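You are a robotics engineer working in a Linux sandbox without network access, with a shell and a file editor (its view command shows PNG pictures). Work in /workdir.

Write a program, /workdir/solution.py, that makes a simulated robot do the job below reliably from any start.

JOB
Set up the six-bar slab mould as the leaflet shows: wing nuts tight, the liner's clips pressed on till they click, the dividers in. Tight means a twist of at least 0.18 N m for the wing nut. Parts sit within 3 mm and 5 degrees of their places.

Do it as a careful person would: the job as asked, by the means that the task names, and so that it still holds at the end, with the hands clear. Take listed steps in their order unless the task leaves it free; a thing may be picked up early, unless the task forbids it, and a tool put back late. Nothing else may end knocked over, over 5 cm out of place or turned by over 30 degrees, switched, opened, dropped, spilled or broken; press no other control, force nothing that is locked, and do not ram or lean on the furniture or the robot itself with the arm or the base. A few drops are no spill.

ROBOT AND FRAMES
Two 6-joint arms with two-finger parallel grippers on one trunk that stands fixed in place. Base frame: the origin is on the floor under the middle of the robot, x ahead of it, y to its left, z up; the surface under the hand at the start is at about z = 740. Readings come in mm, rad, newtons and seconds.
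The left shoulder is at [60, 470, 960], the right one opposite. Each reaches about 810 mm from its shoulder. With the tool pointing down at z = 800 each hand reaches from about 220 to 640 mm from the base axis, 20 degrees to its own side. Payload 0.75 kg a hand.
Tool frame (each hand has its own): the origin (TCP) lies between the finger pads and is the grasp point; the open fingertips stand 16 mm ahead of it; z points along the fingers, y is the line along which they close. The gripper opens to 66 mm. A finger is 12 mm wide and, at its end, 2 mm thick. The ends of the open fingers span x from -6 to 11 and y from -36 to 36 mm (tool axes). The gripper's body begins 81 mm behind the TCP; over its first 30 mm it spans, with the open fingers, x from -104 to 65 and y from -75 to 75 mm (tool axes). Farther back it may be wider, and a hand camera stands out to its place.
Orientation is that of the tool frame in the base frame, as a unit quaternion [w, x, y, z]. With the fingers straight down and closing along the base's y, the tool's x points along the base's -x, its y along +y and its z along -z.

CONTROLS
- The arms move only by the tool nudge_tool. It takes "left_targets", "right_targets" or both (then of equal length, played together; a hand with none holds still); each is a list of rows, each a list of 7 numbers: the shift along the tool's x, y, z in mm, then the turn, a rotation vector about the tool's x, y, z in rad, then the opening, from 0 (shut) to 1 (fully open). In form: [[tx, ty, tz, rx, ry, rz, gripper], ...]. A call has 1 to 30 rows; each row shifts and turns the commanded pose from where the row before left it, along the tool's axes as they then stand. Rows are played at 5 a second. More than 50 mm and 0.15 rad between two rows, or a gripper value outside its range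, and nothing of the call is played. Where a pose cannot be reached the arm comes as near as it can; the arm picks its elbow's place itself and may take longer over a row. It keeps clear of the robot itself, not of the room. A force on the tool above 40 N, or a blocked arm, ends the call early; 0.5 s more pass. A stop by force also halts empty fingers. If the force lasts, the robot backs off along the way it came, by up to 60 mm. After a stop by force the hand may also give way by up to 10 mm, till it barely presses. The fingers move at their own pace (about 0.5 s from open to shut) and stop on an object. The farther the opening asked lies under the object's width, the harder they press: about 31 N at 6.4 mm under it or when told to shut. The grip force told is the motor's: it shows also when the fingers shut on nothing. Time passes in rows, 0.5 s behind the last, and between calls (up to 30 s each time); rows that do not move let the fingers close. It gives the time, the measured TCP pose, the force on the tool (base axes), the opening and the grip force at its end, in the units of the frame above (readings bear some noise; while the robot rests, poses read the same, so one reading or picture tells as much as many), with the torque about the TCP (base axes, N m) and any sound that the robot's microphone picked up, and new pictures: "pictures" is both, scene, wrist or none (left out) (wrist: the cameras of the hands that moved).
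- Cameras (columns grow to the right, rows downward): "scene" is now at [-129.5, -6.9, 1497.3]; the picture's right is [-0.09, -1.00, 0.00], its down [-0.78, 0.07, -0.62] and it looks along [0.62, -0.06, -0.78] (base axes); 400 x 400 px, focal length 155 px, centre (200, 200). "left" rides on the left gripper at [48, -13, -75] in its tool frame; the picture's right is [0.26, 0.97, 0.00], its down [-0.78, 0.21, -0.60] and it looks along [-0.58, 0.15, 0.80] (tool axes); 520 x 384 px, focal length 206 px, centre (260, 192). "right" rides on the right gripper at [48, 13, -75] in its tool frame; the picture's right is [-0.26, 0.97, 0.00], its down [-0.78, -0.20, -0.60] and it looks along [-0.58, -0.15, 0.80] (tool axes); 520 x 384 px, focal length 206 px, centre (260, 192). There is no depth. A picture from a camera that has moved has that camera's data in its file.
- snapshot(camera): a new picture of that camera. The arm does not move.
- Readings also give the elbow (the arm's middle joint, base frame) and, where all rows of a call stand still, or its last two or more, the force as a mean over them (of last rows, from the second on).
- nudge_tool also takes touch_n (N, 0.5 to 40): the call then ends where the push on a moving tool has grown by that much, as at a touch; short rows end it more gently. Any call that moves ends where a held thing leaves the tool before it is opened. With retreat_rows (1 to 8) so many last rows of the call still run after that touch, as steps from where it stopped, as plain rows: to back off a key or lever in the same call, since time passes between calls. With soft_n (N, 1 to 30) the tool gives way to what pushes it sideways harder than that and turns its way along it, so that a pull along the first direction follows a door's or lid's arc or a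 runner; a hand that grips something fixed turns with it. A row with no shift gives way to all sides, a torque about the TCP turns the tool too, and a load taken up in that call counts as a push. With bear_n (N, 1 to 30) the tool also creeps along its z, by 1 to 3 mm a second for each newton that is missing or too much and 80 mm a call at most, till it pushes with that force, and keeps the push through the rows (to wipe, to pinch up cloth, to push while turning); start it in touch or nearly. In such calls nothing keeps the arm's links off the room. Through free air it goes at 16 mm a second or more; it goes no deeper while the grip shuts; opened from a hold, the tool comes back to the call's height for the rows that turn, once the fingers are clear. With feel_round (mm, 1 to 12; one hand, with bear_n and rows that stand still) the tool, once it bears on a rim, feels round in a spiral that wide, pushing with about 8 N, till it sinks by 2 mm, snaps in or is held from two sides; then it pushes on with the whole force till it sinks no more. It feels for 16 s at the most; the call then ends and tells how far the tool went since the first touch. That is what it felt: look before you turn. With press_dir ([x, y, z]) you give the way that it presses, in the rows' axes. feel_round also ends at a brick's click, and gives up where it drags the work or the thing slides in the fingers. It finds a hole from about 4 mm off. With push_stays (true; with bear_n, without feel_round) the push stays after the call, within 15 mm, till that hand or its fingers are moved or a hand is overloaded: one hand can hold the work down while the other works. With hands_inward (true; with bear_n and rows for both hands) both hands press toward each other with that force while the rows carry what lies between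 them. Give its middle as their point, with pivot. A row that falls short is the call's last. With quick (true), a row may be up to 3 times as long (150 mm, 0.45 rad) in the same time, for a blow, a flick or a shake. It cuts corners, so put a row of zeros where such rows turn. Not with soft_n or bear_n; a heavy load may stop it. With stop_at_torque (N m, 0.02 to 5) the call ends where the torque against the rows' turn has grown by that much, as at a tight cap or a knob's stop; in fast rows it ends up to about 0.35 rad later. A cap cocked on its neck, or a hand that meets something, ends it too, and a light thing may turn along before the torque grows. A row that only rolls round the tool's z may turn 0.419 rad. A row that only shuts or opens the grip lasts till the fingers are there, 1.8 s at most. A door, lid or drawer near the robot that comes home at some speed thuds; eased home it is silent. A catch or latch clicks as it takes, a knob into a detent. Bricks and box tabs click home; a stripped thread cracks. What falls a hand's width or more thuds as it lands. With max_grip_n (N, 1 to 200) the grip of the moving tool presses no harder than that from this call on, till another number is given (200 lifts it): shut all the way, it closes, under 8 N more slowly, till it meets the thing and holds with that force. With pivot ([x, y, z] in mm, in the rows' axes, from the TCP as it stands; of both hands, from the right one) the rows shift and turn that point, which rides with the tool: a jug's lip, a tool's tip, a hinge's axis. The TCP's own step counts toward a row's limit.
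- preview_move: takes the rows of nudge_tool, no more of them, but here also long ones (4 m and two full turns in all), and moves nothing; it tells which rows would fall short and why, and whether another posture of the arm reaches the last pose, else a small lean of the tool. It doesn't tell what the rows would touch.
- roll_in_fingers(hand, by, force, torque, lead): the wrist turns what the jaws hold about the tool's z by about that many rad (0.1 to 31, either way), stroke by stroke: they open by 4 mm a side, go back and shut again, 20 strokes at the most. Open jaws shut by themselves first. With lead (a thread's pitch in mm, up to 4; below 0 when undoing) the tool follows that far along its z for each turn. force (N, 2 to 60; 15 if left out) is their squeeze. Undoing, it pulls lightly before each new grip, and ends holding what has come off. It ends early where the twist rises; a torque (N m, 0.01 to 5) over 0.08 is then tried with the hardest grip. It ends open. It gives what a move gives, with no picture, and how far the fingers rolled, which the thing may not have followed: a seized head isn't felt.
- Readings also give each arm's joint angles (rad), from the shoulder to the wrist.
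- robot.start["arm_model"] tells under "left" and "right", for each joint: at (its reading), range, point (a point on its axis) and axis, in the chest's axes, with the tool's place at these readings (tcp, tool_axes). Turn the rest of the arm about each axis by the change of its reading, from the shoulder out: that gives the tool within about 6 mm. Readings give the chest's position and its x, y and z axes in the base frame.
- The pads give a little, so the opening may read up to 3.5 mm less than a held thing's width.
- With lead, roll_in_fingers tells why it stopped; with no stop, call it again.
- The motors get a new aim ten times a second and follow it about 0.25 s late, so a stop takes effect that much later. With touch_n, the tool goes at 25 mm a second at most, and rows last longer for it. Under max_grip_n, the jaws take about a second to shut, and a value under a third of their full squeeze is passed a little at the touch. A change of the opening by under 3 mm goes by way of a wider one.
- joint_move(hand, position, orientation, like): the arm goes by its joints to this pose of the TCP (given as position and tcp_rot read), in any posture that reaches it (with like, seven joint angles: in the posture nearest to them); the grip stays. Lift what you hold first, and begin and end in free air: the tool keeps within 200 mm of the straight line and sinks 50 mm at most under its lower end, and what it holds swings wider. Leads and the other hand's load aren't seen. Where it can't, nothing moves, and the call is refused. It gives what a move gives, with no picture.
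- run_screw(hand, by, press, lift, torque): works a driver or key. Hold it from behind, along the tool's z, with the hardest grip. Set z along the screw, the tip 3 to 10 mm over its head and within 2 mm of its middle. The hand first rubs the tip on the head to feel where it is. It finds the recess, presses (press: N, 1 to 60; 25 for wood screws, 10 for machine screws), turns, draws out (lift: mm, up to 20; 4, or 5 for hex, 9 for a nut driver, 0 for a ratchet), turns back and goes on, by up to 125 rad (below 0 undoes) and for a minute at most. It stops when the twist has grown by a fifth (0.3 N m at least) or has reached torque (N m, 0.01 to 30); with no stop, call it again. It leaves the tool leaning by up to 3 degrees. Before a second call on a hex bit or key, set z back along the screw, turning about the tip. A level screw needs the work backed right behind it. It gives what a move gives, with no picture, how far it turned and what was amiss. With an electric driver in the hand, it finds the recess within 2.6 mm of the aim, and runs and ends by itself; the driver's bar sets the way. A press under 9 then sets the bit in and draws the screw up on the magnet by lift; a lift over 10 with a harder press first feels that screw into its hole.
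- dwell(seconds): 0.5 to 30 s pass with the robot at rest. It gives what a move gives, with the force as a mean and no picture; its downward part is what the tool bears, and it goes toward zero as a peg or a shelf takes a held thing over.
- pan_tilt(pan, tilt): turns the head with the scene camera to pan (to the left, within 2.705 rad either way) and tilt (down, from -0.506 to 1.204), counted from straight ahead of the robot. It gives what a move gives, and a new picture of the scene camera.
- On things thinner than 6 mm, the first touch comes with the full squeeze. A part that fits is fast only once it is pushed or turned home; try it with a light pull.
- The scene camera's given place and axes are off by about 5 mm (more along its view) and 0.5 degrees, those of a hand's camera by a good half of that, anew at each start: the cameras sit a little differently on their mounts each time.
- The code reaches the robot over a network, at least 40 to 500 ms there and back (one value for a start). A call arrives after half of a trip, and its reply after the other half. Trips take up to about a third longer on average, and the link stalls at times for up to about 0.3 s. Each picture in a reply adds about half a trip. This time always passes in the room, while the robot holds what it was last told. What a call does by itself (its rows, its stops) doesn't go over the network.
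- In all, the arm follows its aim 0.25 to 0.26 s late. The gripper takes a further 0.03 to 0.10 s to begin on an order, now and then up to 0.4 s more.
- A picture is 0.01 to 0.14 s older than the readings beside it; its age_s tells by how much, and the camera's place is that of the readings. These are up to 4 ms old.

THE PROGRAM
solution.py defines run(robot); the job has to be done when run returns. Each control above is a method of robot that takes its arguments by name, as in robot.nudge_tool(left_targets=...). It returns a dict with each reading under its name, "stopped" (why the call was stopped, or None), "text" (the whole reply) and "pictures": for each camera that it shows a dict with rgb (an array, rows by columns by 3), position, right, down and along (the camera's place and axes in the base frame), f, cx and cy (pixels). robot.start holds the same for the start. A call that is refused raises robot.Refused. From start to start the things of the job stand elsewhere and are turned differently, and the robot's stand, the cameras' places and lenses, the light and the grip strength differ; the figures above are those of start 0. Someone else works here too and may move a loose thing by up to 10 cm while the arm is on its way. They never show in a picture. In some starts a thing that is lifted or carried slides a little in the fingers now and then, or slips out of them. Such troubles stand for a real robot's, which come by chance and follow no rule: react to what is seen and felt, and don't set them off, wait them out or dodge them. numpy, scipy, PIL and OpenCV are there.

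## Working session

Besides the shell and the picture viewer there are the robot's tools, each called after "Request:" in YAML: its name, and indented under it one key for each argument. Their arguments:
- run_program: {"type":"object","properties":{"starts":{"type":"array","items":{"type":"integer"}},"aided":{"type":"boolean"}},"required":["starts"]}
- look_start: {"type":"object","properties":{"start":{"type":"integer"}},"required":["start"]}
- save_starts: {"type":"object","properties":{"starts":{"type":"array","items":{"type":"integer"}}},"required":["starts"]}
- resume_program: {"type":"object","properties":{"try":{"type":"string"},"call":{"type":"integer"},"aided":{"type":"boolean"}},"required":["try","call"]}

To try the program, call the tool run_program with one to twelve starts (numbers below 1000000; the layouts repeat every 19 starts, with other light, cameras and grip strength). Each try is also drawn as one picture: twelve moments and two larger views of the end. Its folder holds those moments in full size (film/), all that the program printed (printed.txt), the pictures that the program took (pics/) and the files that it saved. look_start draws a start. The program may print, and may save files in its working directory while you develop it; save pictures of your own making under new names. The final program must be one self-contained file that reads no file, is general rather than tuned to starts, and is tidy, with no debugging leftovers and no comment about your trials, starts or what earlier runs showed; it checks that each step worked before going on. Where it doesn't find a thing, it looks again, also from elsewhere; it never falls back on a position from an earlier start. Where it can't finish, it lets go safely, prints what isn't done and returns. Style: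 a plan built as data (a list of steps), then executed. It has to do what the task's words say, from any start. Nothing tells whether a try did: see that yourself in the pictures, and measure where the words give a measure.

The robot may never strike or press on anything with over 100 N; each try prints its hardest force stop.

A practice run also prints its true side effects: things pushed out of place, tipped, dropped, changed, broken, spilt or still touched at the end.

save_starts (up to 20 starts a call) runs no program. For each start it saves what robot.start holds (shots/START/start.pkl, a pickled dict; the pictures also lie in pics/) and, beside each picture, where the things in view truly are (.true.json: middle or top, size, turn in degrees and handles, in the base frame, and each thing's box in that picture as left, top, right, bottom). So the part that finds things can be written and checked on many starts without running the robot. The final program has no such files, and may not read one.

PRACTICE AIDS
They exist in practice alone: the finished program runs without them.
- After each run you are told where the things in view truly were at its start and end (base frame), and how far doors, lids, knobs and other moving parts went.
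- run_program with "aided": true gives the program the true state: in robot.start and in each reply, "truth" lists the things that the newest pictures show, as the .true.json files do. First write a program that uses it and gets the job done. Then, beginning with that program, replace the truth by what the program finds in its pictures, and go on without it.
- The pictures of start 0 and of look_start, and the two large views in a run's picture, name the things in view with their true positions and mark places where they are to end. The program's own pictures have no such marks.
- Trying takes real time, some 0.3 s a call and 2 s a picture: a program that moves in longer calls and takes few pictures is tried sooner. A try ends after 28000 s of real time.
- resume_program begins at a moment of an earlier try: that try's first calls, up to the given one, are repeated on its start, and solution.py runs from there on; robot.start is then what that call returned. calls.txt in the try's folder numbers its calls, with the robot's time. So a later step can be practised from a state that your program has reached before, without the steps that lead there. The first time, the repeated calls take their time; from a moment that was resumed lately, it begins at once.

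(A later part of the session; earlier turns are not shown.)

```bash
cd /workdir; cat src/h_*.py
```

```text
# ---------------------------------------------------------------- choosing grasps

@dataclass(eq=False)
class Grasp:
    pose: np.ndarray  # of the tool, in the part's axes
    width: float
    cost: float
    firm: bool = True  # whether it is good for seating the part, not just for carrying it
    push: float = 0.0  # how hard the fingers bear on the table as they shut
    other: 'Grasp' = None  # what it has become if the fingers stop at that other width

    @property
    def opening(self):
        return min(self.width + 14, FULL_OPENING)


def pinches(tip, yaw, width, leans, cost=0.0, beyond=0.0, **options):
    """Grasps from above, the fingers reaching down to `tip`; the jaws close along y turned by yaw, and lean about it.
    The more they lean, the more of `beyond` they reach past it."""
    return [Grasp(shift(*tip) @ turn(2, yaw + flip) @ shift(-beyond * np.sin(lean * DEGREE), 0, 5 * abs(np.sin(lean * DEGREE)))
                  @ turn(1, np.pi + lean * DEGREE) @ shift(z=-16), width, cost + (lean / 40) ** 2, **options)
            for lean in leans for flip in (0, np.pi)]


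def plate_grasps(places, height, width, cost_per_mm):
    return [grasp for x in places for grasp in pinches((x, 0, height), 0, width, range(-60, 61, 15), abs(x) * cost_per_mm)]


def across_grasps(places, height, thickness, reach, firm=True):
    """Grasps over the whole height of a plate, from either face, with the fingertips `reach` past its middle."""
    return [Grasp(shift(x, -reach * s, height / 2) @ turn(0, s * np.pi / 2) @ turn(1, slant * DEGREE) @ turn(2, flip)
                  @ shift(z=-16), height, 2 + abs(x) / 15 + (slant / 30) ** 2 + 12 / thickness, firm)
            for x, s, slant, flip in product(places, BOTH, (-30, -15, 0, 15, 30), (0, np.pi))]


def round_grasps(centre, axes, width, cost):
    """Grasps for carrying only, from all round the line along which the jaws close: the y of `axes`."""
    return [Grasp(shift(*centre) @ axes @ turn(2, flip) @ turn(1, angle * DEGREE) @ shift(z=past - 16), width, cost + 6 / past, False)
            for angle, flip, past in product(range(0, 360, 10), (0, np.pi), (2.5, 4.5, 7))]


def scoops(pose):
    """Grasps from wing tip to wing tip of a nut that lies on its side, with the fingers' lower corners on the table.
    Where one wing is lower than the other, the finger may pass over it and pinch the raised one."""
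    (x, y, _), rolled = apply(pose, (0, 0, 12.5)), pose[2, 0]
    tilt = np.clip(rolled / 3, -0.06, 0.06)
    corner = inverse(pose) @ shift(x, y, ground(x, y) + 0.5 + 24 * abs(tilt)) @ turn(2, heading(pose)) @ turn(1, -tilt)
    grasps = []
    for s, size in product(BOTH, range(0, 56, 4)):
        for lean, edge in ((size, 5), (-size, -6)):
            tool = (corner @ turn(2, s * np.pi / 2) @ shift(x=edge * np.exp(-size / 13))
                    @ turn(1, np.pi + lean * DEGREE) @ shift(x=edge, z=-16))
            grasps.append(Grasp(tool, 34, 1 + (size / 40) ** 2 + (size * rolled / 5) ** 2, False, 4.0,
                                Grasp(shift(x=11.9 * np.sign(rolled)) @ tool, 12, 0, False)))
    return grasps


def list_grasps(kind):
    if kind is LONG_WALL:
        return plate_grasps((-60, -30, 0, 30, 60), 40, 18, 1 / 15) + across_grasps((-30, -15, 0, 15, 30), 62, 18, 5)
    if kind is END_WALL:
        return plate_grasps((-55, -30, -15, 0, 15, 30, 55), 42, 12, 1 / 30) + across_grasps((-35, 0, 35), 62, 12, 4, False)
    if kind is LONG_DIVIDER:
        return plate_grasps((-55, -12, 0, 12, 55), 38, 3, 1 / 50) + across_grasps((-55, 0, 55), 56, 3, 1, False)
    if kind is SHORT_DIVIDER:
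        return plate_grasps((-35, -20, 20, 35), 38, 3, 1 / 50) + across_grasps((-30, 30), 56, 3, 1, False)
    if kind is LINER:
        leans = range(-45, 46, 15)
        sides = [pinches((x, s * 62, 43), 0, 4, leans, abs(x) / 20) for x in (-25, 0, 25) for s in BOTH]
        ends = [pinches((s * 92, y, 43), np.pi / 2, 4, leans, 4) for y in (-16, 16) for s in BOTH]
        return sum(sides + ends, [])
    if kind is CLIP:
        grasps = (pinches((0, 0, 20.5), np.pi / 2, 31.5, (-60, -56, -52, -46, -38, -30, -15, 0, 15, 30))
                  + pinches((0, 0, 20), 0, 28, (-45, -30, -15, 0, 15, 30), 0.5))
        for grasp in grasps:  # its length and its width look alike
            grasp.other = Grasp(turn(2, np.pi / 2) @ grasp.pose, 59.5 - grasp.width, 0)
        return grasps + round_grasps((0, 0, 21), turn(2, np.pi / 2), 31.5, 2) + round_grasps((0, 0, 21), np.eye(4), 28, 2)
    wings = [grasp for s in BOTH for grasp in pinches((s * 13, 0, 9.5), 0, 2.6, range(-45, 46, 15), 2, firm=False)]
    return (pinches((0, 0, 1.5), 0, 12.6, (-40, -30, -20, -10, 0, 10, 20, 30), beyond=6.5, push=2.0) + wings
            + round_grasps((0, 0, 12.5), turn(2, np.pi / 2), 35, 3))


@lru_cache(maxsize=None)
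def grasps_of(kind):
    """The grasps of a kind of part in which only the fingers touch it."""
    def touches(grasp):
        body = np.vstack([solid.skin(12) for solid in hand_shape(0, 0).solids[6:]])
        return depth_outside(kind.shape, apply(grasp.pose, body)).min() < 4
    return [grasp for grasp in list_grasps(kind) if not touches(grasp)]


TWIST_LEANS = (-46, -42, -36, -30, -20, -10, 0, 10, 20, 30, 36, 42, 46)
TWIST_GRASPS = [grasp for off in (-1, 0, 1) for grasp in  # of a nut on its stud: on the hub, or from wing tip to wing tip
                pinches((0, 0, 1.5), 25 * off * DEGREE, 12.6, TWIST_LEANS, 0.2 * abs(off), 6.5)
                + pinches((0, 0, 2.0), (90 + 7 * off) * DEGREE, 35, TWIST_LEANS, 0.3 + 0.6 * abs(off), 9.5)]
TWIST_STEP = 5 * DEGREE


@dataclass
class Seat:
    """Where a part is to go: it comes down from `entry` above a goal, and may be let go up to `early` above it.
    The hand must be able to turn it there by `twist` either way."""
    goals: list
    entry: float
    early: float
    twist: float = 0.0


@dataclass
class Move:
    """An arm with a grasp on a part that is at a pose; the part may be let go `early` mm above it."""
    arm: Arm
    grasp: Grasp
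    pose: np.ndarray
    cost: float
    early: float = 0.0

    @property
    def tool(self):
        return self.pose @ self.grasp.pose


BACK_OFF = shift(z=-45)
SHOVE = 30.0


def come_to_rest(pose):
    """What becomes of a part that is let go on the board."""
    return settled(pose, 0.0) if pose[2, 2] > 0.75 else pose


def cheapest(moves, count=1):
    return sorted(moves, key=lambda move: move.cost)[:count]


class Planner:
    """Finds how a part gets to its seat: directly, by setting it down for a new grasp, or from hand to hand."""

    def __init__(self, world, part, shunned=()):
        self.world, self.part, self.shunned = world, part, shunned
        self.terrain, self.grasps = Terrain(world, [part]), grasps_of(part.kind)
        self.leeway = 2.5 * bool(part.holder)  # a real grasp may reach a little deeper than the planned one
        if part.kind is NUT and part.pose[2, 2] < 0.5 and not part.holder:
            self.grasps = self.grasps + scoops(part.pose)

    def reach(self, arm, tools, lift, twisted=()):
        """The cost of working at tool poses, which includes backing off from them, lifting and twisting."""
        joints, cost = arm.solve(tools)
        for near in (tools @ BACK_OFF, shift(z=lift) @ tools, *twisted):
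            there, more = arm.solve(near, joints)
            cost = cost + 0.3 * more + np.where(np.abs(there - joints).max(-1) < 0.8, 0, np.inf)
        return cost

    def crowding(self, arm, tool, opening):
        """The cost of having little room round the hand: infinite where there is none."""
        tools = np.array([tool @ shift(z=-back) for back in (0, 15, 45)])
        for margin, cost in ((2, 0.0), (1, 4.0)):
            if self.terrain.hand_clearance(arm, tools, opening, margin).min() > -self.leeway:
                return cost
        return np.inf

    def candidates(self, arm, grasps, poses, lift, twist=0.0):
        """Moves that are within reach, the cheapest first; obstacles are not yet regarded."""
        holds, places = np.array([grasp.pose for grasp in grasps]), np.reshape(poses, (-1, 1, 4, 4))
        cost = self.reach(arm, places @ holds, lift, [places @ turn(2, s * twist) @ holds for s in BOTH if twist])
        cost += [grasp.cost + 3 * self.shunned.count(grasp) for grasp in grasps]
        order = np.argsort(cost, axis=None)[:np.isfinite(cost).sum()]
        return [Move(arm, grasps[j], poses[i], cost[i, j]) for i, j in zip(*np.unravel_index(order, cost.shape))]

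    def picks(self):
        moves = [move for arm in self.world.arms for move in self.candidates(arm, self.grasps, [self.part.pose], 40)]
        for move in moves:
            move.cost += self.crowding(move.arm, move.tool, move.grasp.opening)
        return [move for move in moves if np.isfinite(move.cost)]

    def placings(self, seat, arms, grasps):
        """For each arm, grasp and goal the best move that seats the part."""
        found, grasps = {}, [grasp for grasp in grasps if grasp.firm]
        for arm, early in product(arms if grasps else (), np.linspace(0, seat.early, int(seat.early / 5) + 1)):
            for goal_number, goal in enumerate(seat.goals):
                for move in self.candidates(arm, grasps, [shift(z=early) @ goal], seat.entry + 8 - early, seat.twist):
                    key, cost = (arm.name, goal_number, move.grasp), move.cost + early / 25 + 40 * norm(goal[:2, 2])
                    least = found[key].cost if key in found else np.inf
                    if cost < least - 0.5:
                        cost += self.crowding(arm, move.tool, min(move.grasp.width + 8, FULL_OPENING))
                        if cost < least:
                            found[key] = Move(arm, move.grasp, goal, cost, early)
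        return list(found.values())

    def free_spots(self, rests=None):
        """Poses on the board in which the part would be free: in the given rests, else upright or about to tip so."""
        kind = self.part.kind
        xs, ys = (np.arange(kind.shape.low[i] - 3, kind.shape.high[i] + 5, 4) for i in (0, 1))
        foot = np.column_stack(grid(xs, ys, [10.5]))
        poses = np.array([shift(x, y) @ turn(2, yaw * DEGREE) for x, y, yaw in zip(*grid(
            (-128, -100, -20, 60), np.arange(-210, 400, 35), np.arange(0, 360, 30)))])
        points = apply(poses, foot)
        poses = poses[(self.terrain.clearance(points, 2) > 0) & (points[..., 0].min(1) > -152)]
        if rests is None:
            angles = (0, -14, 14, -26, 26) if kind.small and self.part.pose[2, 2] < 0.5 else (0,)
            rests = [kind.resting(turn(0, angle * DEGREE)) for angle in angles]
        return (poses[:, None] @ np.array(rests)).reshape(-1, 4, 4)

    def by_table(self, takes, placings, rests=None):
        """The best (cost, take, setting down, placing) with a new grasp on the board in between."""
        spots, best, legs = self.free_spots(rests), [], []
        for ends, poses in ((takes, spots), (placings, np.array([come_to_rest(spot) for spot in spots]).reshape(-1, 4, 4))):
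            costs = np.array([self.reach(end.arm, poses @ end.grasp.pose, 40) + end.cost for end in ends])
            for end, cost in zip(ends, costs):
                lowest = apply(poses @ end.grasp.pose, end.arm.shape(end.grasp.opening).points)[..., 2].min(1)
                cost += np.where(lowest > -self.leeway * (ends is takes), 20 * (1 - poses[:, 2, 2]), np.inf)
            legs.append((ends, poses, costs))
        for spot in np.argsort(sum(costs.min(0) for _, _, costs in legs))[:60]:
            chosen = [next(((costs[i, spot], ends[i]) for i in np.argsort(costs[:, spot])[:12] if np.isfinite(costs[i, spot])
                            and self.crowding(ends[i].arm, poses[spot] @ ends[i].grasp.pose, ends[i].grasp.opening) < 9), None)
                      for ends, poses, costs in legs]
            if all(chosen):
                (first, take), (second, placing) = chosen
                best.append((first + second + 4, take, Move(take.arm, take.grasp, spots[spot], 0), placing))
                if len(best) > 5:
                    break
        return min(best, key=lambda way: way[0], default=None)

    def aside(self, takes):
        """The best way to move a nut that lies on its side to where a hand has room to set it upright."""
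        rest = NUT.resting(turn(0, np.copysign(118, self.part.pose[2, 1]) * DEGREE))
        grasps = sorted(scoops(rest), key=lambda grasp: grasp.pose[2, 2])[:6]
        return self.by_table(takes, [Move(arm, grasp, rest, 10 + 30 * (1 + grasp.pose[2, 2]))
                                     for arm, grasp in product(self.world.arms, grasps)], [rest])

    def parking(self):
        """The best move that sets the held part down on a free spot: upright if possible, else as it is held."""
        arm, as_held = self.part.holder, [self.part.kind.resting(frame(self.part.pose[:3, :3]))]
        for rests, height in ((None, 0), (as_held, 0), (as_held, 8)):
            spots = shift(z=height) @ self.free_spots(rests)
            for move in self.candidates(arm, [Grasp(inverse(self.part.place), arm.opening, 0)], spots, 40)[:200]:
                if self.crowding(arm, move.tool, move.grasp.opening) < 9:
                    return move
        return None

    def press(self, spot):
        """The best move that puts the tips of shut fingers on a spot, their breadth across its x if possible."""
        pokes = [grasp for yaw in range(0, 180, 30) for grasp in pinches(
            (0, 0, 0), yaw * DEGREE, 0, range(-60, 61, 10), abs(yaw - 90) / 45)]
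        moves = cheapest([move for arm in self.world.arms for move in self.candidates(arm, pokes, [spot], 40)], 100)
        return next((move for move in moves if self.crowding(move.arm, shift(z=5) @ move.tool, 0) < 9), None)

    def twisting(self, arm, holds):
        """For grasps of the nut on its stud: the arm's postures as it does the nut up, and how many it can reach."""
        path, able = [arm.solve(self.part.pose @ holds)[0]], []
        for steps in range(66):
            joints, cost = arm.solve(self.part.pose @ turn(2, -steps * TWIST_STEP) @ holds, path[-1])
            able.append((cost < 2.2) & (np.abs(joints - path[-1]).max(-1) < 0.33))
            path.append(joints)
        return np.array(path[1:]), np.cumprod(able, 0).sum(0)

    def free_twist(self, arm, grasp):
        """Those of these postures, for one grasp, in which the hand has room."""
        path, count = self.twisting(arm, grasp.pose)
        free = self.terrain.hand_clearance(arm, shift(z=2) @ arm.tool(path[:count]), grasp.opening, 1) > 0
        return path[:np.cumprod(free).sum()]

    def twist(self):
        """The best move from which a hand can do up the nut on its stud a good way."""
        holds, moves = np.array([grasp.pose for grasp in TWIST_GRASPS]), []
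        for arm in self.world.arms:
            path, counts = self.twisting(arm, holds)
            costs = 0.3 * self.reach(arm, self.part.pose @ holds, 0) + effort(path[0] - arm.joints) / 2000 + [
                grasp.cost + 2 * self.shunned.count(grasp) for grasp in TWIST_GRASPS]
            moves += [(cost - 6 * np.log(count), Move(arm, grasp, self.part.pose, cost))
                      for grasp, cost, count in zip(TWIST_GRASPS, costs, counts) if count > 3 and np.isfinite(cost)]
        least, best = np.inf, None
        for bound, move in sorted(moves, key=lambda entry: entry[0]):
            count = len(self.free_twist(move.arm, move.grasp)) if bound < least else 0
            if count > 3 and move.cost - 6 * np.log(count) < least:
                least, best = move.cost - 6 * np.log(count), move
        return best

    def shove(self):
        """The best stroke (arm, tool poses, shift of the part) of shut fingers that gives the part more room."""
        points, middle, strokes = apply(self.part.pose, self.part.kind.shape.points), self.part.middle, []
        floor, ways = points[:, 2].min(), turn(2, np.arange(0, 360, 30) * DEGREE)
        foot = np.c_[points[:, :2], np.full(len(points), floor + 2.5)]
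        around = foot[:, None, None] + ways[:, :3, 0] * np.array([10, 20, 35])[:, None, None]
        pokes = [grasp for yaw in (0, np.pi / 2) for grasp in pinches((0, 0, 0), yaw, 0, range(-45, 46, 15))]
        for way in ways:
            push = SHOVE * way[:3, 0]
            room = np.mean(self.terrain.clearance((around + push)[..., None, :], 0) > 0)
            start = np.r_[middle[:2], floor] - (((middle - points) @ way[:3, 0]).max() + 7) * way[:3, 0]
            step_up = max(-self.terrain.clearance(start[None], 2) - 10, 0)
            if step_up < 11 and self.terrain.clearance(foot + push, 0) > 0 and (middle + push)[0] > min(middle[0] - 1, -120):
                stops = [frame(way[:3, :3], start + offset) for offset in ((step_up + 3.5) * Z, 0.4 * push + 1.5 * Z, 1.3 * push + 1.5 * Z)]
                for move in cheapest([move for arm in self.world.arms for move in self.candidates(arm, pokes, stops[:1], 40)], 20):
                    tools = [stop @ move.grasp.pose for stop in stops]
                    cost = move.cost + self.crowding(move.arm, tools[0], 0) + self.crowding(move.arm, shift(z=2) @ tools[-1], 0)
                    strokes += [(cost / 50 - room + 0.1 * way[0, 0] * (middle[0] > 100), move.arm, tools, push)] if cost < 99 else []
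        return min(strokes, key=lambda stroke: stroke[0])[1:] if strokes else None

    def by_air(self, takes, placings):
        """The best (cost, take, passing on, placing) with the other hand taking over in the air."""
        if not placings:
            return None
        middle = np.mean([arm.base[:3, 3] for arm in self.world.arms], 0)
        poses = np.array([shift(middle[0] + x, middle[1] + y, 150) @ turn(2, yaw * DEGREE) @ turn(0, tilt * DEGREE)
                          for x, y, yaw, tilt in zip(*grid((300, 380), (-100, 0, 100), range(0, 360, 30), (-50, -30, 0, 30, 50)))])
        poses = np.concatenate([poses @ twin for twin in self.part.kind.twins if twin[2, 2] * self.part.pose[2, 2] > -0.5])
        costs = [np.array([self.reach(end.arm, poses @ end.grasp.pose, 10) + end.cost for end in ends])
                 for ends in (takes, placings)]
        total = costs[0][:, None] + costs[1] + 3 * (1 - np.abs(poses[:, 2, 2]))
        total[np.equal.outer([end.arm.side for end in takes], [end.arm.side for end in placings])] = np.inf
        best = total.min(2)
        for i, j in zip(*np.unravel_index(np.argsort(best, axis=None)[:min(1500, np.isfinite(best).sum())], best.shape)):
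            if self.side_by_side(takes[i].grasp, placings[j].grasp):
                for k in np.argsort(total[i, j])[:3]:
                    if np.isfinite(total[i, j, k]) and self.arms_clear(poses[k], takes[i], placings[j]):
                        return total[i, j, k] + 6, takes[i], Move(placings[j].arm, placings[j].grasp, poses[k], 0), placings[j]
        return None

    def relays(self, placings):
        """Holds of the other arm from which the part can be passed on for one of the best placings."""
        return [Move(self.world.other(move.arm), grasp, move.pose, move.cost + grasp.cost + 8)
                for move in cheapest(placings, 2) for grasp in cheapest(self.grasps, 50) if self.side_by_side(grasp, move.grasp)]

    def arms_clear(self, pose, *moves):
        """Whether both arms can hold the part at this pose."""
        clouds = [move.arm.cloud(move.arm.solve(pose @ move.grasp.pose)[0]) for move in moves]
        return min(self.terrain.clearance(cloud, 2) for cloud in clouds) > 5 and all(
            cKDTree(a).query(b[-len(FOREARM_SKIN):])[0].min() > 50 for a, b in (clouds, clouds[::-1]))

    @staticmethod
    def side_by_side(first, second):
        """Whether two hands can hold a part with these grasps at once."""
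        between = inverse(first.pose) @ second.pose
        if norm(between[:3, 3]) < 25:
            return False
        points = hand_shape(round(second.opening), 0).skin(10)
        points = np.vstack([apply(between @ shift(z=-back), points) for back in (0, 40)])
        return np.isinf(hand_tree(round(first.opening)).query(points, distance_upper_bound=12)[0]).all()

    def way(self, seat):
        """(cost, take, stop on the way or None, placing); `take` is the present grasp if the part is in a hand."""
        part, placings = self.part, self.placings(seat, self.world.arms, self.grasps)
        if part.holder:
            firm = bool(part.holder.grasp and part.holder.grasp.firm)
            takes = [Move(part.holder, Grasp(inverse(part.place), part.holder.opening, 0, firm), part.pose, 0)]
            direct = [(takes[0], move) for move in self.placings(seat, [part.holder], [takes[0].grasp])]
        else:
            takes = self.picks()
            direct = [(take, move) for take, move in product(takes, placings) if take.arm is move.arm and take.grasp is move.grasp]
        ways = [(take.cost + move.cost, take, None, move) for take, move in direct]
        if takes and placings and min((way[0] for way in ways), default=np.inf) > cheapest(placings)[0].cost + 7:
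            takes, placings = cheapest(takes, 80), cheapest(placings, 40)
            if part.kind in (END_WALL, LINER, NUT, CLIP):
                ways.append(self.by_table(takes, placings))
            if part.kind is NUT and part.pose[2, 2] < 0.5 and not any(ways):
                ways.append(self.aside(takes))
            if part.kind not in (NUT, CLIP):
                ways.append(self.by_air(takes, placings))
                if not any(ways):
                    ways.append(self.by_air(takes, self.relays(placings)))
        return min(filter(None, ways), key=lambda way: way[0], default=None)


@lru_cache(maxsize=None)
def hand_tree(opening):
    return cKDTree(hand_shape(opening, 0).skin(5))
```

```bash
cd /workdir; cat src/e_*.py src/f_*.py
```

```text
# ---------------------------------------------------------------- what is known about the scene

ARM_STATES, MAX_PARTS = 24, 18
WOBBLE = spread(0.4, 0.14)  # the part of an arm's error that changes with its posture
EDGE_ON = spread((4, 0, 4), (0, 4, 0))  # what a hand's camera cannot tell about a plate between its fingers


def in_part_axes(covariance, place):
    carry = adjoint(inverse(place))
    return carry @ covariance @ carry.T


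class Part:
    """A thing on the table or in a hand; `place` is its pose on the board or in the holder's tool,
    `goal` its pose on the base, `slack` the covariance of a jump that it may make at any time,
    and `refusals` how often it has not gone home where it sits."""

    def __init__(self, kind, place, slot):
        self.kind, self.place, self.slot = kind, place, slot
        self.holder, self.goal, self.slack = None, None, None
        self.inspected, self.seated, self.refusals, self.misses, self.sightings = False, False, 0, 0, 0

    @property
    def pose(self):
        return self.holder.tool() @ self.place if self.holder else self.place

    @property
    def middle(self):
        return apply(self.pose, self.kind.shape.centre)


class World:
    """The Kalman filter. For each arm it has six states each for the joints' offsets, the shoulder's pose,
    the camera's mount and the wobble; for each part it has six."""

    def __init__(self, reply, board):
        self.arms = [Arm('left', 1, reply, board), Arm('right', -1, reply, board)]
        self.board, self.parts = Part(BOARD, np.eye(4), None), []
        self.surveyed, self.missing = False, []
        self.covariance = np.eye(2 * ARM_STATES + 6 * MAX_PARTS)
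        self.common = np.zeros((len(self.covariance), 6))  # how a motion of the board shows in the states
        for i, arm in enumerate(self.arms):
            arm.slot = i * ARM_STATES
            for k, block_ in enumerate((np.diag((np.array([1, 1, 1, 1.3, 1.3, 4]) * DEGREE) ** 2), spread(2.5, 0.3),
                                        spread((2, 2, 4), 0.35), WOBBLE)):
                self.forget(arm.slot + 6 * k, block_)
            self.common[arm.slot + 6:arm.slot + 12] = adjoint(inverse(arm.base))
        self.covariance += self.common @ spread((14, 10, 2), (0.1, 0.1, 0.9)) @ self.common.T

    def forget(self, slot, covariance):
        states = slice(slot, slot + 6)
        self.covariance[states] = self.covariance[:, states] = 0
        self.covariance[states, states] = covariance

    def add(self, kind, pose, covariance):
        taken = {part.slot for part in self.parts}
        slot = next(slot for slot in range(2 * ARM_STATES, len(self.covariance), 6) if slot not in taken)
        self.parts.append(Part(kind, pose, slot))
        self.forget(slot, covariance)
        return self.parts[-1]

    def put(self, part, pose, covariance, holder=None):
        """Sets a part's pose anew, on the table or in a hand."""
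        if part.holder:
            part.holder.held = None
        part.holder, part.place = holder, inverse(holder.tool()) @ pose if holder else pose
        part.misses, part.slack = 0, None
        if holder:
            holder.held, holder.hold = part, holder.opening
        self.forget(part.slot, covariance)

    def lose(self, part):
        """Forgets a part; it has to be looked for near where it was last."""
        self.put(part, part.pose, np.eye(6))
        self.parts.remove(part)
        self.missing.append(part)
        part.seated = False

    def loosen(self, part, covariance):
        self.covariance[part.slot:part.slot + 6, part.slot:part.slot + 6] += covariance

    def jolt(self):
        """Allows for the loose board, and the mould between its battens, having been pushed a little."""
        mould = np.zeros(self.common.shape)
        for part in self.parts:
            mould[part.slot:part.slot + 6] = part.seated * adjoint(inverse(part.pose))
        for motion, size in ((self.common, 1.0), (mould, 0.5)):
            self.covariance += motion @ spread((size, size, 0), (0, 0, size / 10)) @ motion.T

    def other(self, arm):
        return self.arms[arm is self.arms[0]]

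    def things(self, without=()):
        return [(part.kind.shape, part.pose) for part in [self.board] + self.parts if part not in without]

    def read(self, reply):
        for arm in self.arms:
            before = arm.joints
            arm.read(reply)
            kept = np.exp(-norm((arm.joints - before) * LEVER) / 150)
            states = slice(arm.slot + 18, arm.slot + 24)
            arm.wobble = arm.wobble * kept
            self.covariance[states] *= kept
            self.covariance[:, states] *= kept
            self.covariance[states, states] += (1 - kept ** 2) * WOBBLE

    def tool_motion(self, arm):
        """How the states move the tool, in the board's axes."""
        result = np.zeros((6, len(self.covariance)))
        origins, axes = arm.axes([arm.base @ link for link in arm.links(arm.joints + arm.offsets)])
        result[:, arm.slot:arm.slot + 6] = np.c_[np.cross(origins, axes), axes].T
        result[:, arm.slot + 6:arm.slot + 12] = adjoint(arm.base)
        result[:, arm.slot + 18:arm.slot + 24] = adjoint(arm.tool())
        return result

    def part_motion(self, part):
        result = self.tool_motion(part.holder) if part.holder else np.zeros((6, len(self.covariance)))
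        if part.slot:
            result[:, part.slot:part.slot + 6] = adjoint(part.pose)
        return result

    def seen_motion(self, part, arm):
        """How the states move a part against an arm's camera, in the part's axes."""
        camera = self.tool_motion(arm)
        camera[:, arm.slot + 12:arm.slot + 18] = adjoint(arm.camera())
        return adjoint(inverse(part.pose)) @ (self.part_motion(part) - camera)

    def doubt(self, part):
        """How far, in mm, the rim of a part may lie from where it is believed to be."""
        if not part.slot:
            return 0.0
        variances = np.diag(self.covariance)[part.slot:part.slot + 6]
        return np.sqrt(variances[:3].sum() + variances[3:].sum() * part.kind.shape.radius ** 2 / 2)

    def correct(self, link, information, pull):
        """Kalman update by a measurement of `link @ states`, given in information form."""
        cross = self.covariance @ link.T
        gain = cross @ inverse(np.eye(len(link)) + information @ link @ cross)
        change = gain @ pull
        self.covariance -= gain @ information @ cross.T
        self.covariance = (self.covariance + self.covariance.T) / 2
        for arm in self.arms:
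            offsets, base, mount, wobble = change[arm.slot:arm.slot + ARM_STATES].reshape(4, 6)
            arm.offsets, arm.wobble = arm.offsets + offsets, arm.wobble + wobble
            arm.base, arm.mount = arm.base @ from_vector(base), arm.mount @ from_vector(mount)
        for part in self.parts:
            part.place = part.place @ from_vector(change[part.slot:part.slot + 6])

    def view(self, arm, picture):
        view = View(picture, arm.camera())
        other = self.other(arm)
        view.hide([apply(arm.tool(), solid.points) for solid in arm.shape().solids[:6]]
                  + [apply(other.tool(), solid.points) for solid in other.shape().solids]
                  + [other.cloud(other.joints)[-len(FOREARM_SKIN)::3]])
        if len(arm.tints) < 5:
            arm.tints.append(view.green_tint(self.things()))
        view.tones -= np.median(arm.tints, 0)
        return view

    def measure(self, arm, view, part, others, tries=1):
        """Fits one part to a view and learns from it."""
        close = norm(part.middle - view.camera[:3, 3]) < 125
        shape, pose = close and part.kind.close_up or part.kind.shape, part.pose
        link = self.seen_motion(part, arm)
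        floor = spread(0.15, 0.15 / shape.radius / DEGREE)
        prior = link @ self.covariance @ link.T + floor
        fit = best_fit([view], shape, pose, prior, others, tries)
        edge_on = part.holder is arm and part.kind in PLATES
        bias = in_part_axes(EDGE_ON, part.place) * edge_on
        for growth, enough, needed in ((1, 0.5, 0.66), (9, 0.45, 0.76)) if edge_on else ((1, 0.8, 0.62), (9, 0.55, 0.74)):
            if part.slack is not None and fit and fit.count >= 12 and fit.share < enough:
                wide = best_fit([view], shape, pose, prior + growth * part.slack, others, 6)
                if wide is None or wide.share < max(needed, fit.share + 0.1):
                    continue
                jump = to_vector(inverse(pose) @ wide.pose)
                if wide.share * wide.count - fit.share * fit.count > 10 + 3 * jump @ inverse(prior + part.slack) @ jump:
                    note('jump', arm.name, part.kind.name, fit.share * 100, fit.count, wide.share * 100, wide.count, to_vector(inverse(pose) @ wide.pose))
                    self.loosen(part, growth * part.slack)
                    fit, prior, bias = wide, prior + growth * part.slack, bias / 9
        if fit is None or fit.count < 12:
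            return None
        if fit.share < 0.5:
            part.misses += fit.count > 25
            return fit
        part.misses, part.sightings, arm.sightings = 0, part.sightings + 1, arm.sightings + 1
        damping = inverse(np.eye(6) + fit.information @ (floor + bias))
        pull = (fit.information + inverse(prior)) @ to_vector(inverse(pose) @ fit.pose)
        self.correct(link, damping @ fit.information, damping @ pull)
        view.camera = arm.camera()
        return fit

    def absorb(self, arm, picture):
        """Learns from a hand's picture, from the best known part to the least known one."""
        view = self.view(arm, picture)
        if not arm.sightings:
            self.measure(arm, view, Part(EMPTY_NEST, np.eye(4), None), [], tries=6)
        for part in sorted([self.board] + self.parts, key=self.doubt):
            self.measure(arm, view, part, self.things([part]))
        return view


def leaflet_height(x, y):
    """The room that the leaflet takes up, which leans behind the board."""
    return np.clip((x - 180) * 2.2 - 3 * np.maximum(np.abs(y - 10) - 235, 0), TABLE, 270)


def heights(things, xs, ys):
    """The height of the highest of these things over each point of a square grid."""
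    result = np.full((len(xs), len(ys)), TABLE, np.float32)
    solids = [apply(pose, solid.points) for shape, pose in things for solid in shape.solids]
    for points in sorted(solids, key=lambda points: points[:, 2].max()):
        cells = np.rint((points[:, 1::-1] - (ys[0], xs[0])) / (xs[1] - xs[0]) * 8).astype(np.int32)
        cv2.fillConvexPoly(result, cv2.convexHull(cells), float(points[:, 2].max()), shift=3)
    return result


class Terrain:
    """Height map of all that stands on the table, the leaflet and the robot's deck, grown by three margins."""
    CELL, CORNER, CELLS = 2.0, np.array([-500.0, -760.0]), (560, 760)
    MARGINS = ((1, 0.0), (2, 3.0), (5, 10.0))  # cells sideways, mm upward

    def __init__(self, world, without=()):
        x, y = (self.CORNER[i] + self.CELL * np.arange(self.CELLS[i]) for i in (0, 1))
        tops = heights(world.things([arm.held for arm in world.arms] + list(without)), x, y)
        deck = np.where(x[:, None] < world.arms[0].base[0, 3] + 130, 95, TABLE if world.surveyed else 100)
        tops = np.maximum(tops, np.maximum(leaflet_height(x[:, None], y), deck).astype(np.float32))
        self.maps = np.array([cv2.dilate(tops, cv2.getStructuringElement(cv2.MORPH_ELLIPSE, (2 * cells + 1,) * 2)) + up
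                              for cells, up in self.MARGINS])

    def clearance(self, points, margin):
        """Height of the lowest point over the terrain; `margin` may differ from point to point."""
        cells = np.clip(np.rint((points[..., :2] - self.CORNER) / self.CELL), 0, np.array(self.CELLS) - 1).astype(int)
        return (points[..., 2] - self.maps[margin, cells[..., 0], cells[..., 1]]).min(-1)

    def hand_clearance(self, arm, tools, opening, margin):
        """The same for a hand at work: its fingers may come closer than its body, and their tips closer still."""
        points = arm.shape(opening).skin(5)
        return self.clearance(apply(tools, points), np.minimum((points[:, 2] < -15) * 1 + (points[:, 2] < -55), margin))


# ---------------------------------------------------------------- moving the arms and looking

SIGHT = turn(1, -0.3)  # the direction in the tool's axes in which a hand's camera sees past the fingers
REST = np.array([0.1, -0.35, 1.75, 0, 1.35, 0])


def grid(*values):
    return [axis.ravel() for axis in np.meshgrid(*values, indexing='ij')]


def effort(change):
    """The size of a change of joint angles, as mm of travel."""
    return np.maximum(norm(change * LEVER), 250 * norm(change[..., 3:]))


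def along(stops, top_speed, least_speed):
    """Joint angles along a polyline, in steps that grow to top_speed and shrink again toward its end."""
    marks = np.r_[0, np.cumsum(effort(np.diff(stops, axis=0)) + 1e-6)]
    places = [0.0]
    while places[-1] < marks[-1]:
        places.append(places[-1] + np.clip(min(30 + places[-1], 0.55 * (marks[-1] - places[-1])), least_speed, top_speed))
    places = np.array(places[1:]) * marks[-1] / places[-1]
    return np.column_stack([np.interp(places, marks, joint) for joint in np.transpose(stops)])


class Mover:
    """Moves the arms clear of things and of each other, and keeps the world up to date."""

    def __init__(self, robot):
        self.robot, self.world, self.reply = robot, None, robot.start
        self.pictures = [robot.start['pictures']['scene']]  # those taken before the board is known
        self.clicks = 0  # how many clips were heard to snap on, and not to pop off again
        self.clicked = False  # whether the present clip is among them

    def take_in(self, mover, reply):
        """Reads the reply to an arm's move, and notices what has left a hand."""
        self.reply = reply
        self.world.read(reply)
        for sound in re.findall('snap|pop', reply['text'].partition('heard:')[2].partition('\n')[0]):
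            self.clicked = sound == 'snap'
            self.clicks += 1 if self.clicked else -1
        if reply['stopped']:
            mover.aim = None
        for arm in self.world.arms:
            part = arm.held
            if part and arm.opening < 0.6:
                self.world.lose(part)
                raise Trouble('the %s slipped out of the fingers' % part.kind.name)
            if part and arm.grasp and arm.opening < 0.85 * arm.hold - 2:
                arm.grasp = None
                raise Trouble('the %s turned in the fingers' % part.kind.name)

    def sync(self, arm, joints):
        """Goes to joint angles by an absolute move, after which the commanded pose is known."""
        aim = arm.command(joints, arm.joints)
        pose = arm.shoulder @ arm.links(aim)[6]
        try:
            reply = self.robot.joint_move(
                hand=arm.name, position=pose[:3, 3].tolist(), like=np.insert(aim, 2, 0).tolist(),
                orientation=np.roll(Rotation.from_matrix(pose[:3, :3]).as_quat(), 1).tolist())
        except self.robot.Refused as refusal:
            note('refused', str(refusal), arm.joints, joints, self.world.other(arm).joints)
            raise Trouble('the %s arm refuses a move: %s' % (arm.name, refusal))
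        arm.aim, arm.drift = aim, np.zeros(6)
        self.take_in(arm, reply)
        if reply['stopped']:
            raise Trouble('the %s arm was stopped: %s' % (arm.name, reply['stopped']))

    def rows(self, arm, aim, grip):
        """Rows of nudge_tool that take the commanded pose to new joint angles."""
        count = 1
        while True:
            poses = arm.links(np.linspace(arm.aim, aim, count + 1))[6]
            steps = np.array([to_vector(step) for step in inverse(poses[:-1]) @ poses[1:]])
            if norm(steps[:, :3]).max() < 145 and norm(steps[:, 3:]).max() < 0.44:
                arm.aim = aim
                return [step.tolist() + [grip / FULL_OPENING] for step in steps]
            count += 1

    def play(self, arm, path, grip=None, push=0.0, look=False, rest=0, **options):
        """Runs through joint angles, a row for each; `grip` is the opening and `push` a downward force,
        each one number for all rows or one for each. With `look` it ends in free air and returns the view."""
        if arm.aim is None:
            self.sync(arm, arm.joints)
        rows, before = [], arm.joints
        for joints, opening, force in zip(path, np.broadcast_to(arm.grip if grip is None else grip, len(path)),
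                                          np.broadcast_to(push, len(path))):
            arm.grip = float(np.clip(opening, 0, FULL_OPENING))
            rows += self.rows(arm, arm.aim if joints is None else arm.command(joints, before, force), arm.grip)
            before = before if joints is None else joints
        rows += [[0.0] * 6 + [arm.grip / FULL_OPENING]] * max(rest, int(look))
        if (norm(np.array(rows)[:, :6].reshape(-1, 2, 3)) > (49, 0.148)).any():
            options['quick'] = True
        for first in range(0, len(rows), 30):
            pictures = dict(pictures='wrist') if look and first + 30 >= len(rows) else {}
            reply = self.robot.nudge_tool(**{arm.name + '_targets': rows[first:first + 30]}, **pictures, **options)
            self.take_in(arm, reply)
            if reply['stopped']:
                raise Trouble('the %s arm was stopped: %s' % (arm.name, reply['stopped']))
            if 'out of reach' in reply['text']:
                arm.aim = None
                raise Trouble('the %s arm cannot reach a pose' % arm.name)
        if look:
            arm.trim(before)
            if not self.world.surveyed:
                self.pictures.append(reply['pictures'][arm.name])
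            return self.world.absorb(arm, reply['pictures'][arm.name])
        return None

    def look(self, arm):
        return self.world.absorb(arm, self.robot.snapshot(camera=arm.name)['pictures'][arm.name])

    def straight(self, arm, poses, step=20.0, joints=None):
        """Joint angles along straight lines through tool poses, from where the arm is or from `joints`."""
        joints = arm.joints if joints is None else joints
        start, path = arm.tool(joints), []
        for pose in poses:
            change = to_vector(inverse(start) @ pose)
            count = int(max(norm(change[:3]) / step, norm(change[3:]) / 0.12)) + 1
            for k in range(1, count + 1):
                before, joints = joints, arm.solve(start @ from_vector(change * k / count), joints)[0]
                if np.abs(joints - before).max() > 1:
                    raise Trouble('the %s wrist cannot follow a straight line' % arm.name)
                path.append(np.clip(joints, JOINT_RANGE[:, 0] - 0.05, JOINT_RANGE[:, 1] + 0.05))
            start = pose
        return path

    def apart(self, cloud, tree, margin):
        """Whether each cloud of points stays a margin away from the points of a tree."""
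        return np.isinf(tree.query(cloud, distance_upper_bound=margin)[0]).all(-1)

    def route(self, arm, goal, avoid_other=True):
        """The stops of a free path to joint angles: direct, or with the arm raised from the shoulder on the way."""
        terrain, other = Terrain(self.world), self.world.other(arm)
        tree = cKDTree(other.cloud(other.joints))
        up = -np.eye(6)[1]
        lifts = sorted(product((0, 0.1, 0.22, 0.4, 0.6), repeat=2), key=sum)
        for (margin, gap), (first, last) in product(((2, 40), (1, 18)), lifts):
            stops = [arm.joints] + [arm.joints + first * up] * (first > 0) + [goal + last * up] * (last > 0) + [goal]
            clouds = arm.cloud(along(stops, 14, 14), 8)
            ends = np.minimum(np.arange(len(clouds)), np.arange(len(clouds))[::-1]) < 2
            if (terrain.clearance(clouds, np.where(ends, 0, margin)[:, None]) > 0).all() and (
                    not avoid_other or self.apart(clouds[~ends, ::3], tree, gap).all()
                    and self.apart(clouds[ends, ::3], tree, 10).all()):
                return stops
        return None

    def follow(self, arm, stops, grip=None, look=False):
        """Goes along a route. Rows cannot steer through a straight wrist, so that stretch goes by the joints."""
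        path = along(stops, 50 if arm.held else 80, 18)
        straight = np.flatnonzero(np.abs(path[:, 4]) < 0.25)
        if len(straight) or abs(arm.joints[4]) < 0.25:
            first, last = (straight[0], straight[-1]) if len(straight) else (0, -1)
            if first > 1:
                self.play(arm, path[:first])
            last = min(last + 1, len(path) - 1)
            for index in range(last, first - 1, -4)[::-1]:
                self.sync(arm, path[index])
            path = path[min(last + 1, len(path) - 1):]
        view = self.play(arm, path, grip, look=look)
        if np.abs(arm.joints - stops[-1]).max() > 0.1:
            arm.aim = None
            raise Trouble('the %s arm did not get where it was sent' % arm.name)
        return view

    def park(self, arm):
        stops = self.route(arm, REST)
        if stops is None:
            raise Trouble('the %s arm finds no way back' % arm.name)
        self.follow(arm, stops)

    def travel(self, arm, goal, **options):
        """Goes to joint angles by a free route; the other arm makes way if it must."""
        stops = self.route(arm, goal)
        if stops is None and self.route(arm, goal, avoid_other=False):
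            self.park(self.world.other(arm))
            stops = self.route(arm, goal)
        if stops is None:
            raise Trouble('the %s arm finds no free way' % arm.name)
        return self.follow(arm, stops, **options)

    def viewpoints(self, arm, target, distances):
        """Postures in which the camera faces a point, with their cost and the direction from the point to it."""
        azimuth, slant, roll, distance = grid(np.arange(0, 360, 30) * DEGREE, np.array([8, 25, 40, 55, 68]) * DEGREE,
                                              np.arange(0, 360, 30) * DEGREE, distances)
        rays = frame(None, target) @ turn(2, azimuth) @ turn(1, np.pi + slant) @ turn(2, roll)
        rays[:, :3, 3] -= rays[:, :3, 2] * distance[:, None]
        joints, cost = arm.solve(rays @ inverse(frame(SIGHT[:3, :3], arm.mount[:3, 3])))
        cost = cost + norm((joints - arm.joints) * LEVER) / 300 + 1.5 * (joints[:, 4] < 0.25)
        within = np.isfinite(cost)
        return joints[within], cost[within], -rays[within, :3, 2]

    def survey(self, arm, spots, distances=(230, 280)):
        """Pictures of spots on the table from above, each in a new posture of the wrist."""
        views, postures = [], []
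        for spot in spots:
            joints, cost, directions = self.viewpoints(arm, (*spot, 0), distances)
            cost += 10 * (1 - directions[:, 2])
            for posture in postures:
                cost += 1.5 * np.exp(-norm(joints[:, 3:] - posture[3:]) ** 2)
            postures.append(self.first_free(arm, joints, cost))
            views.append(self.travel(arm, postures[-1], grip=FULL_OPENING, look=True))
        return views

    def first_free(self, arm, joints, cost):
        terrain = Terrain(self.world)
        for index in np.argsort(cost)[:300]:
            if terrain.clearance(arm.cloud(joints[index], 8, FULL_OPENING), 2) > 8:
                return joints[index]
        raise Trouble('the %s hand finds no place to look from' % arm.name)
```

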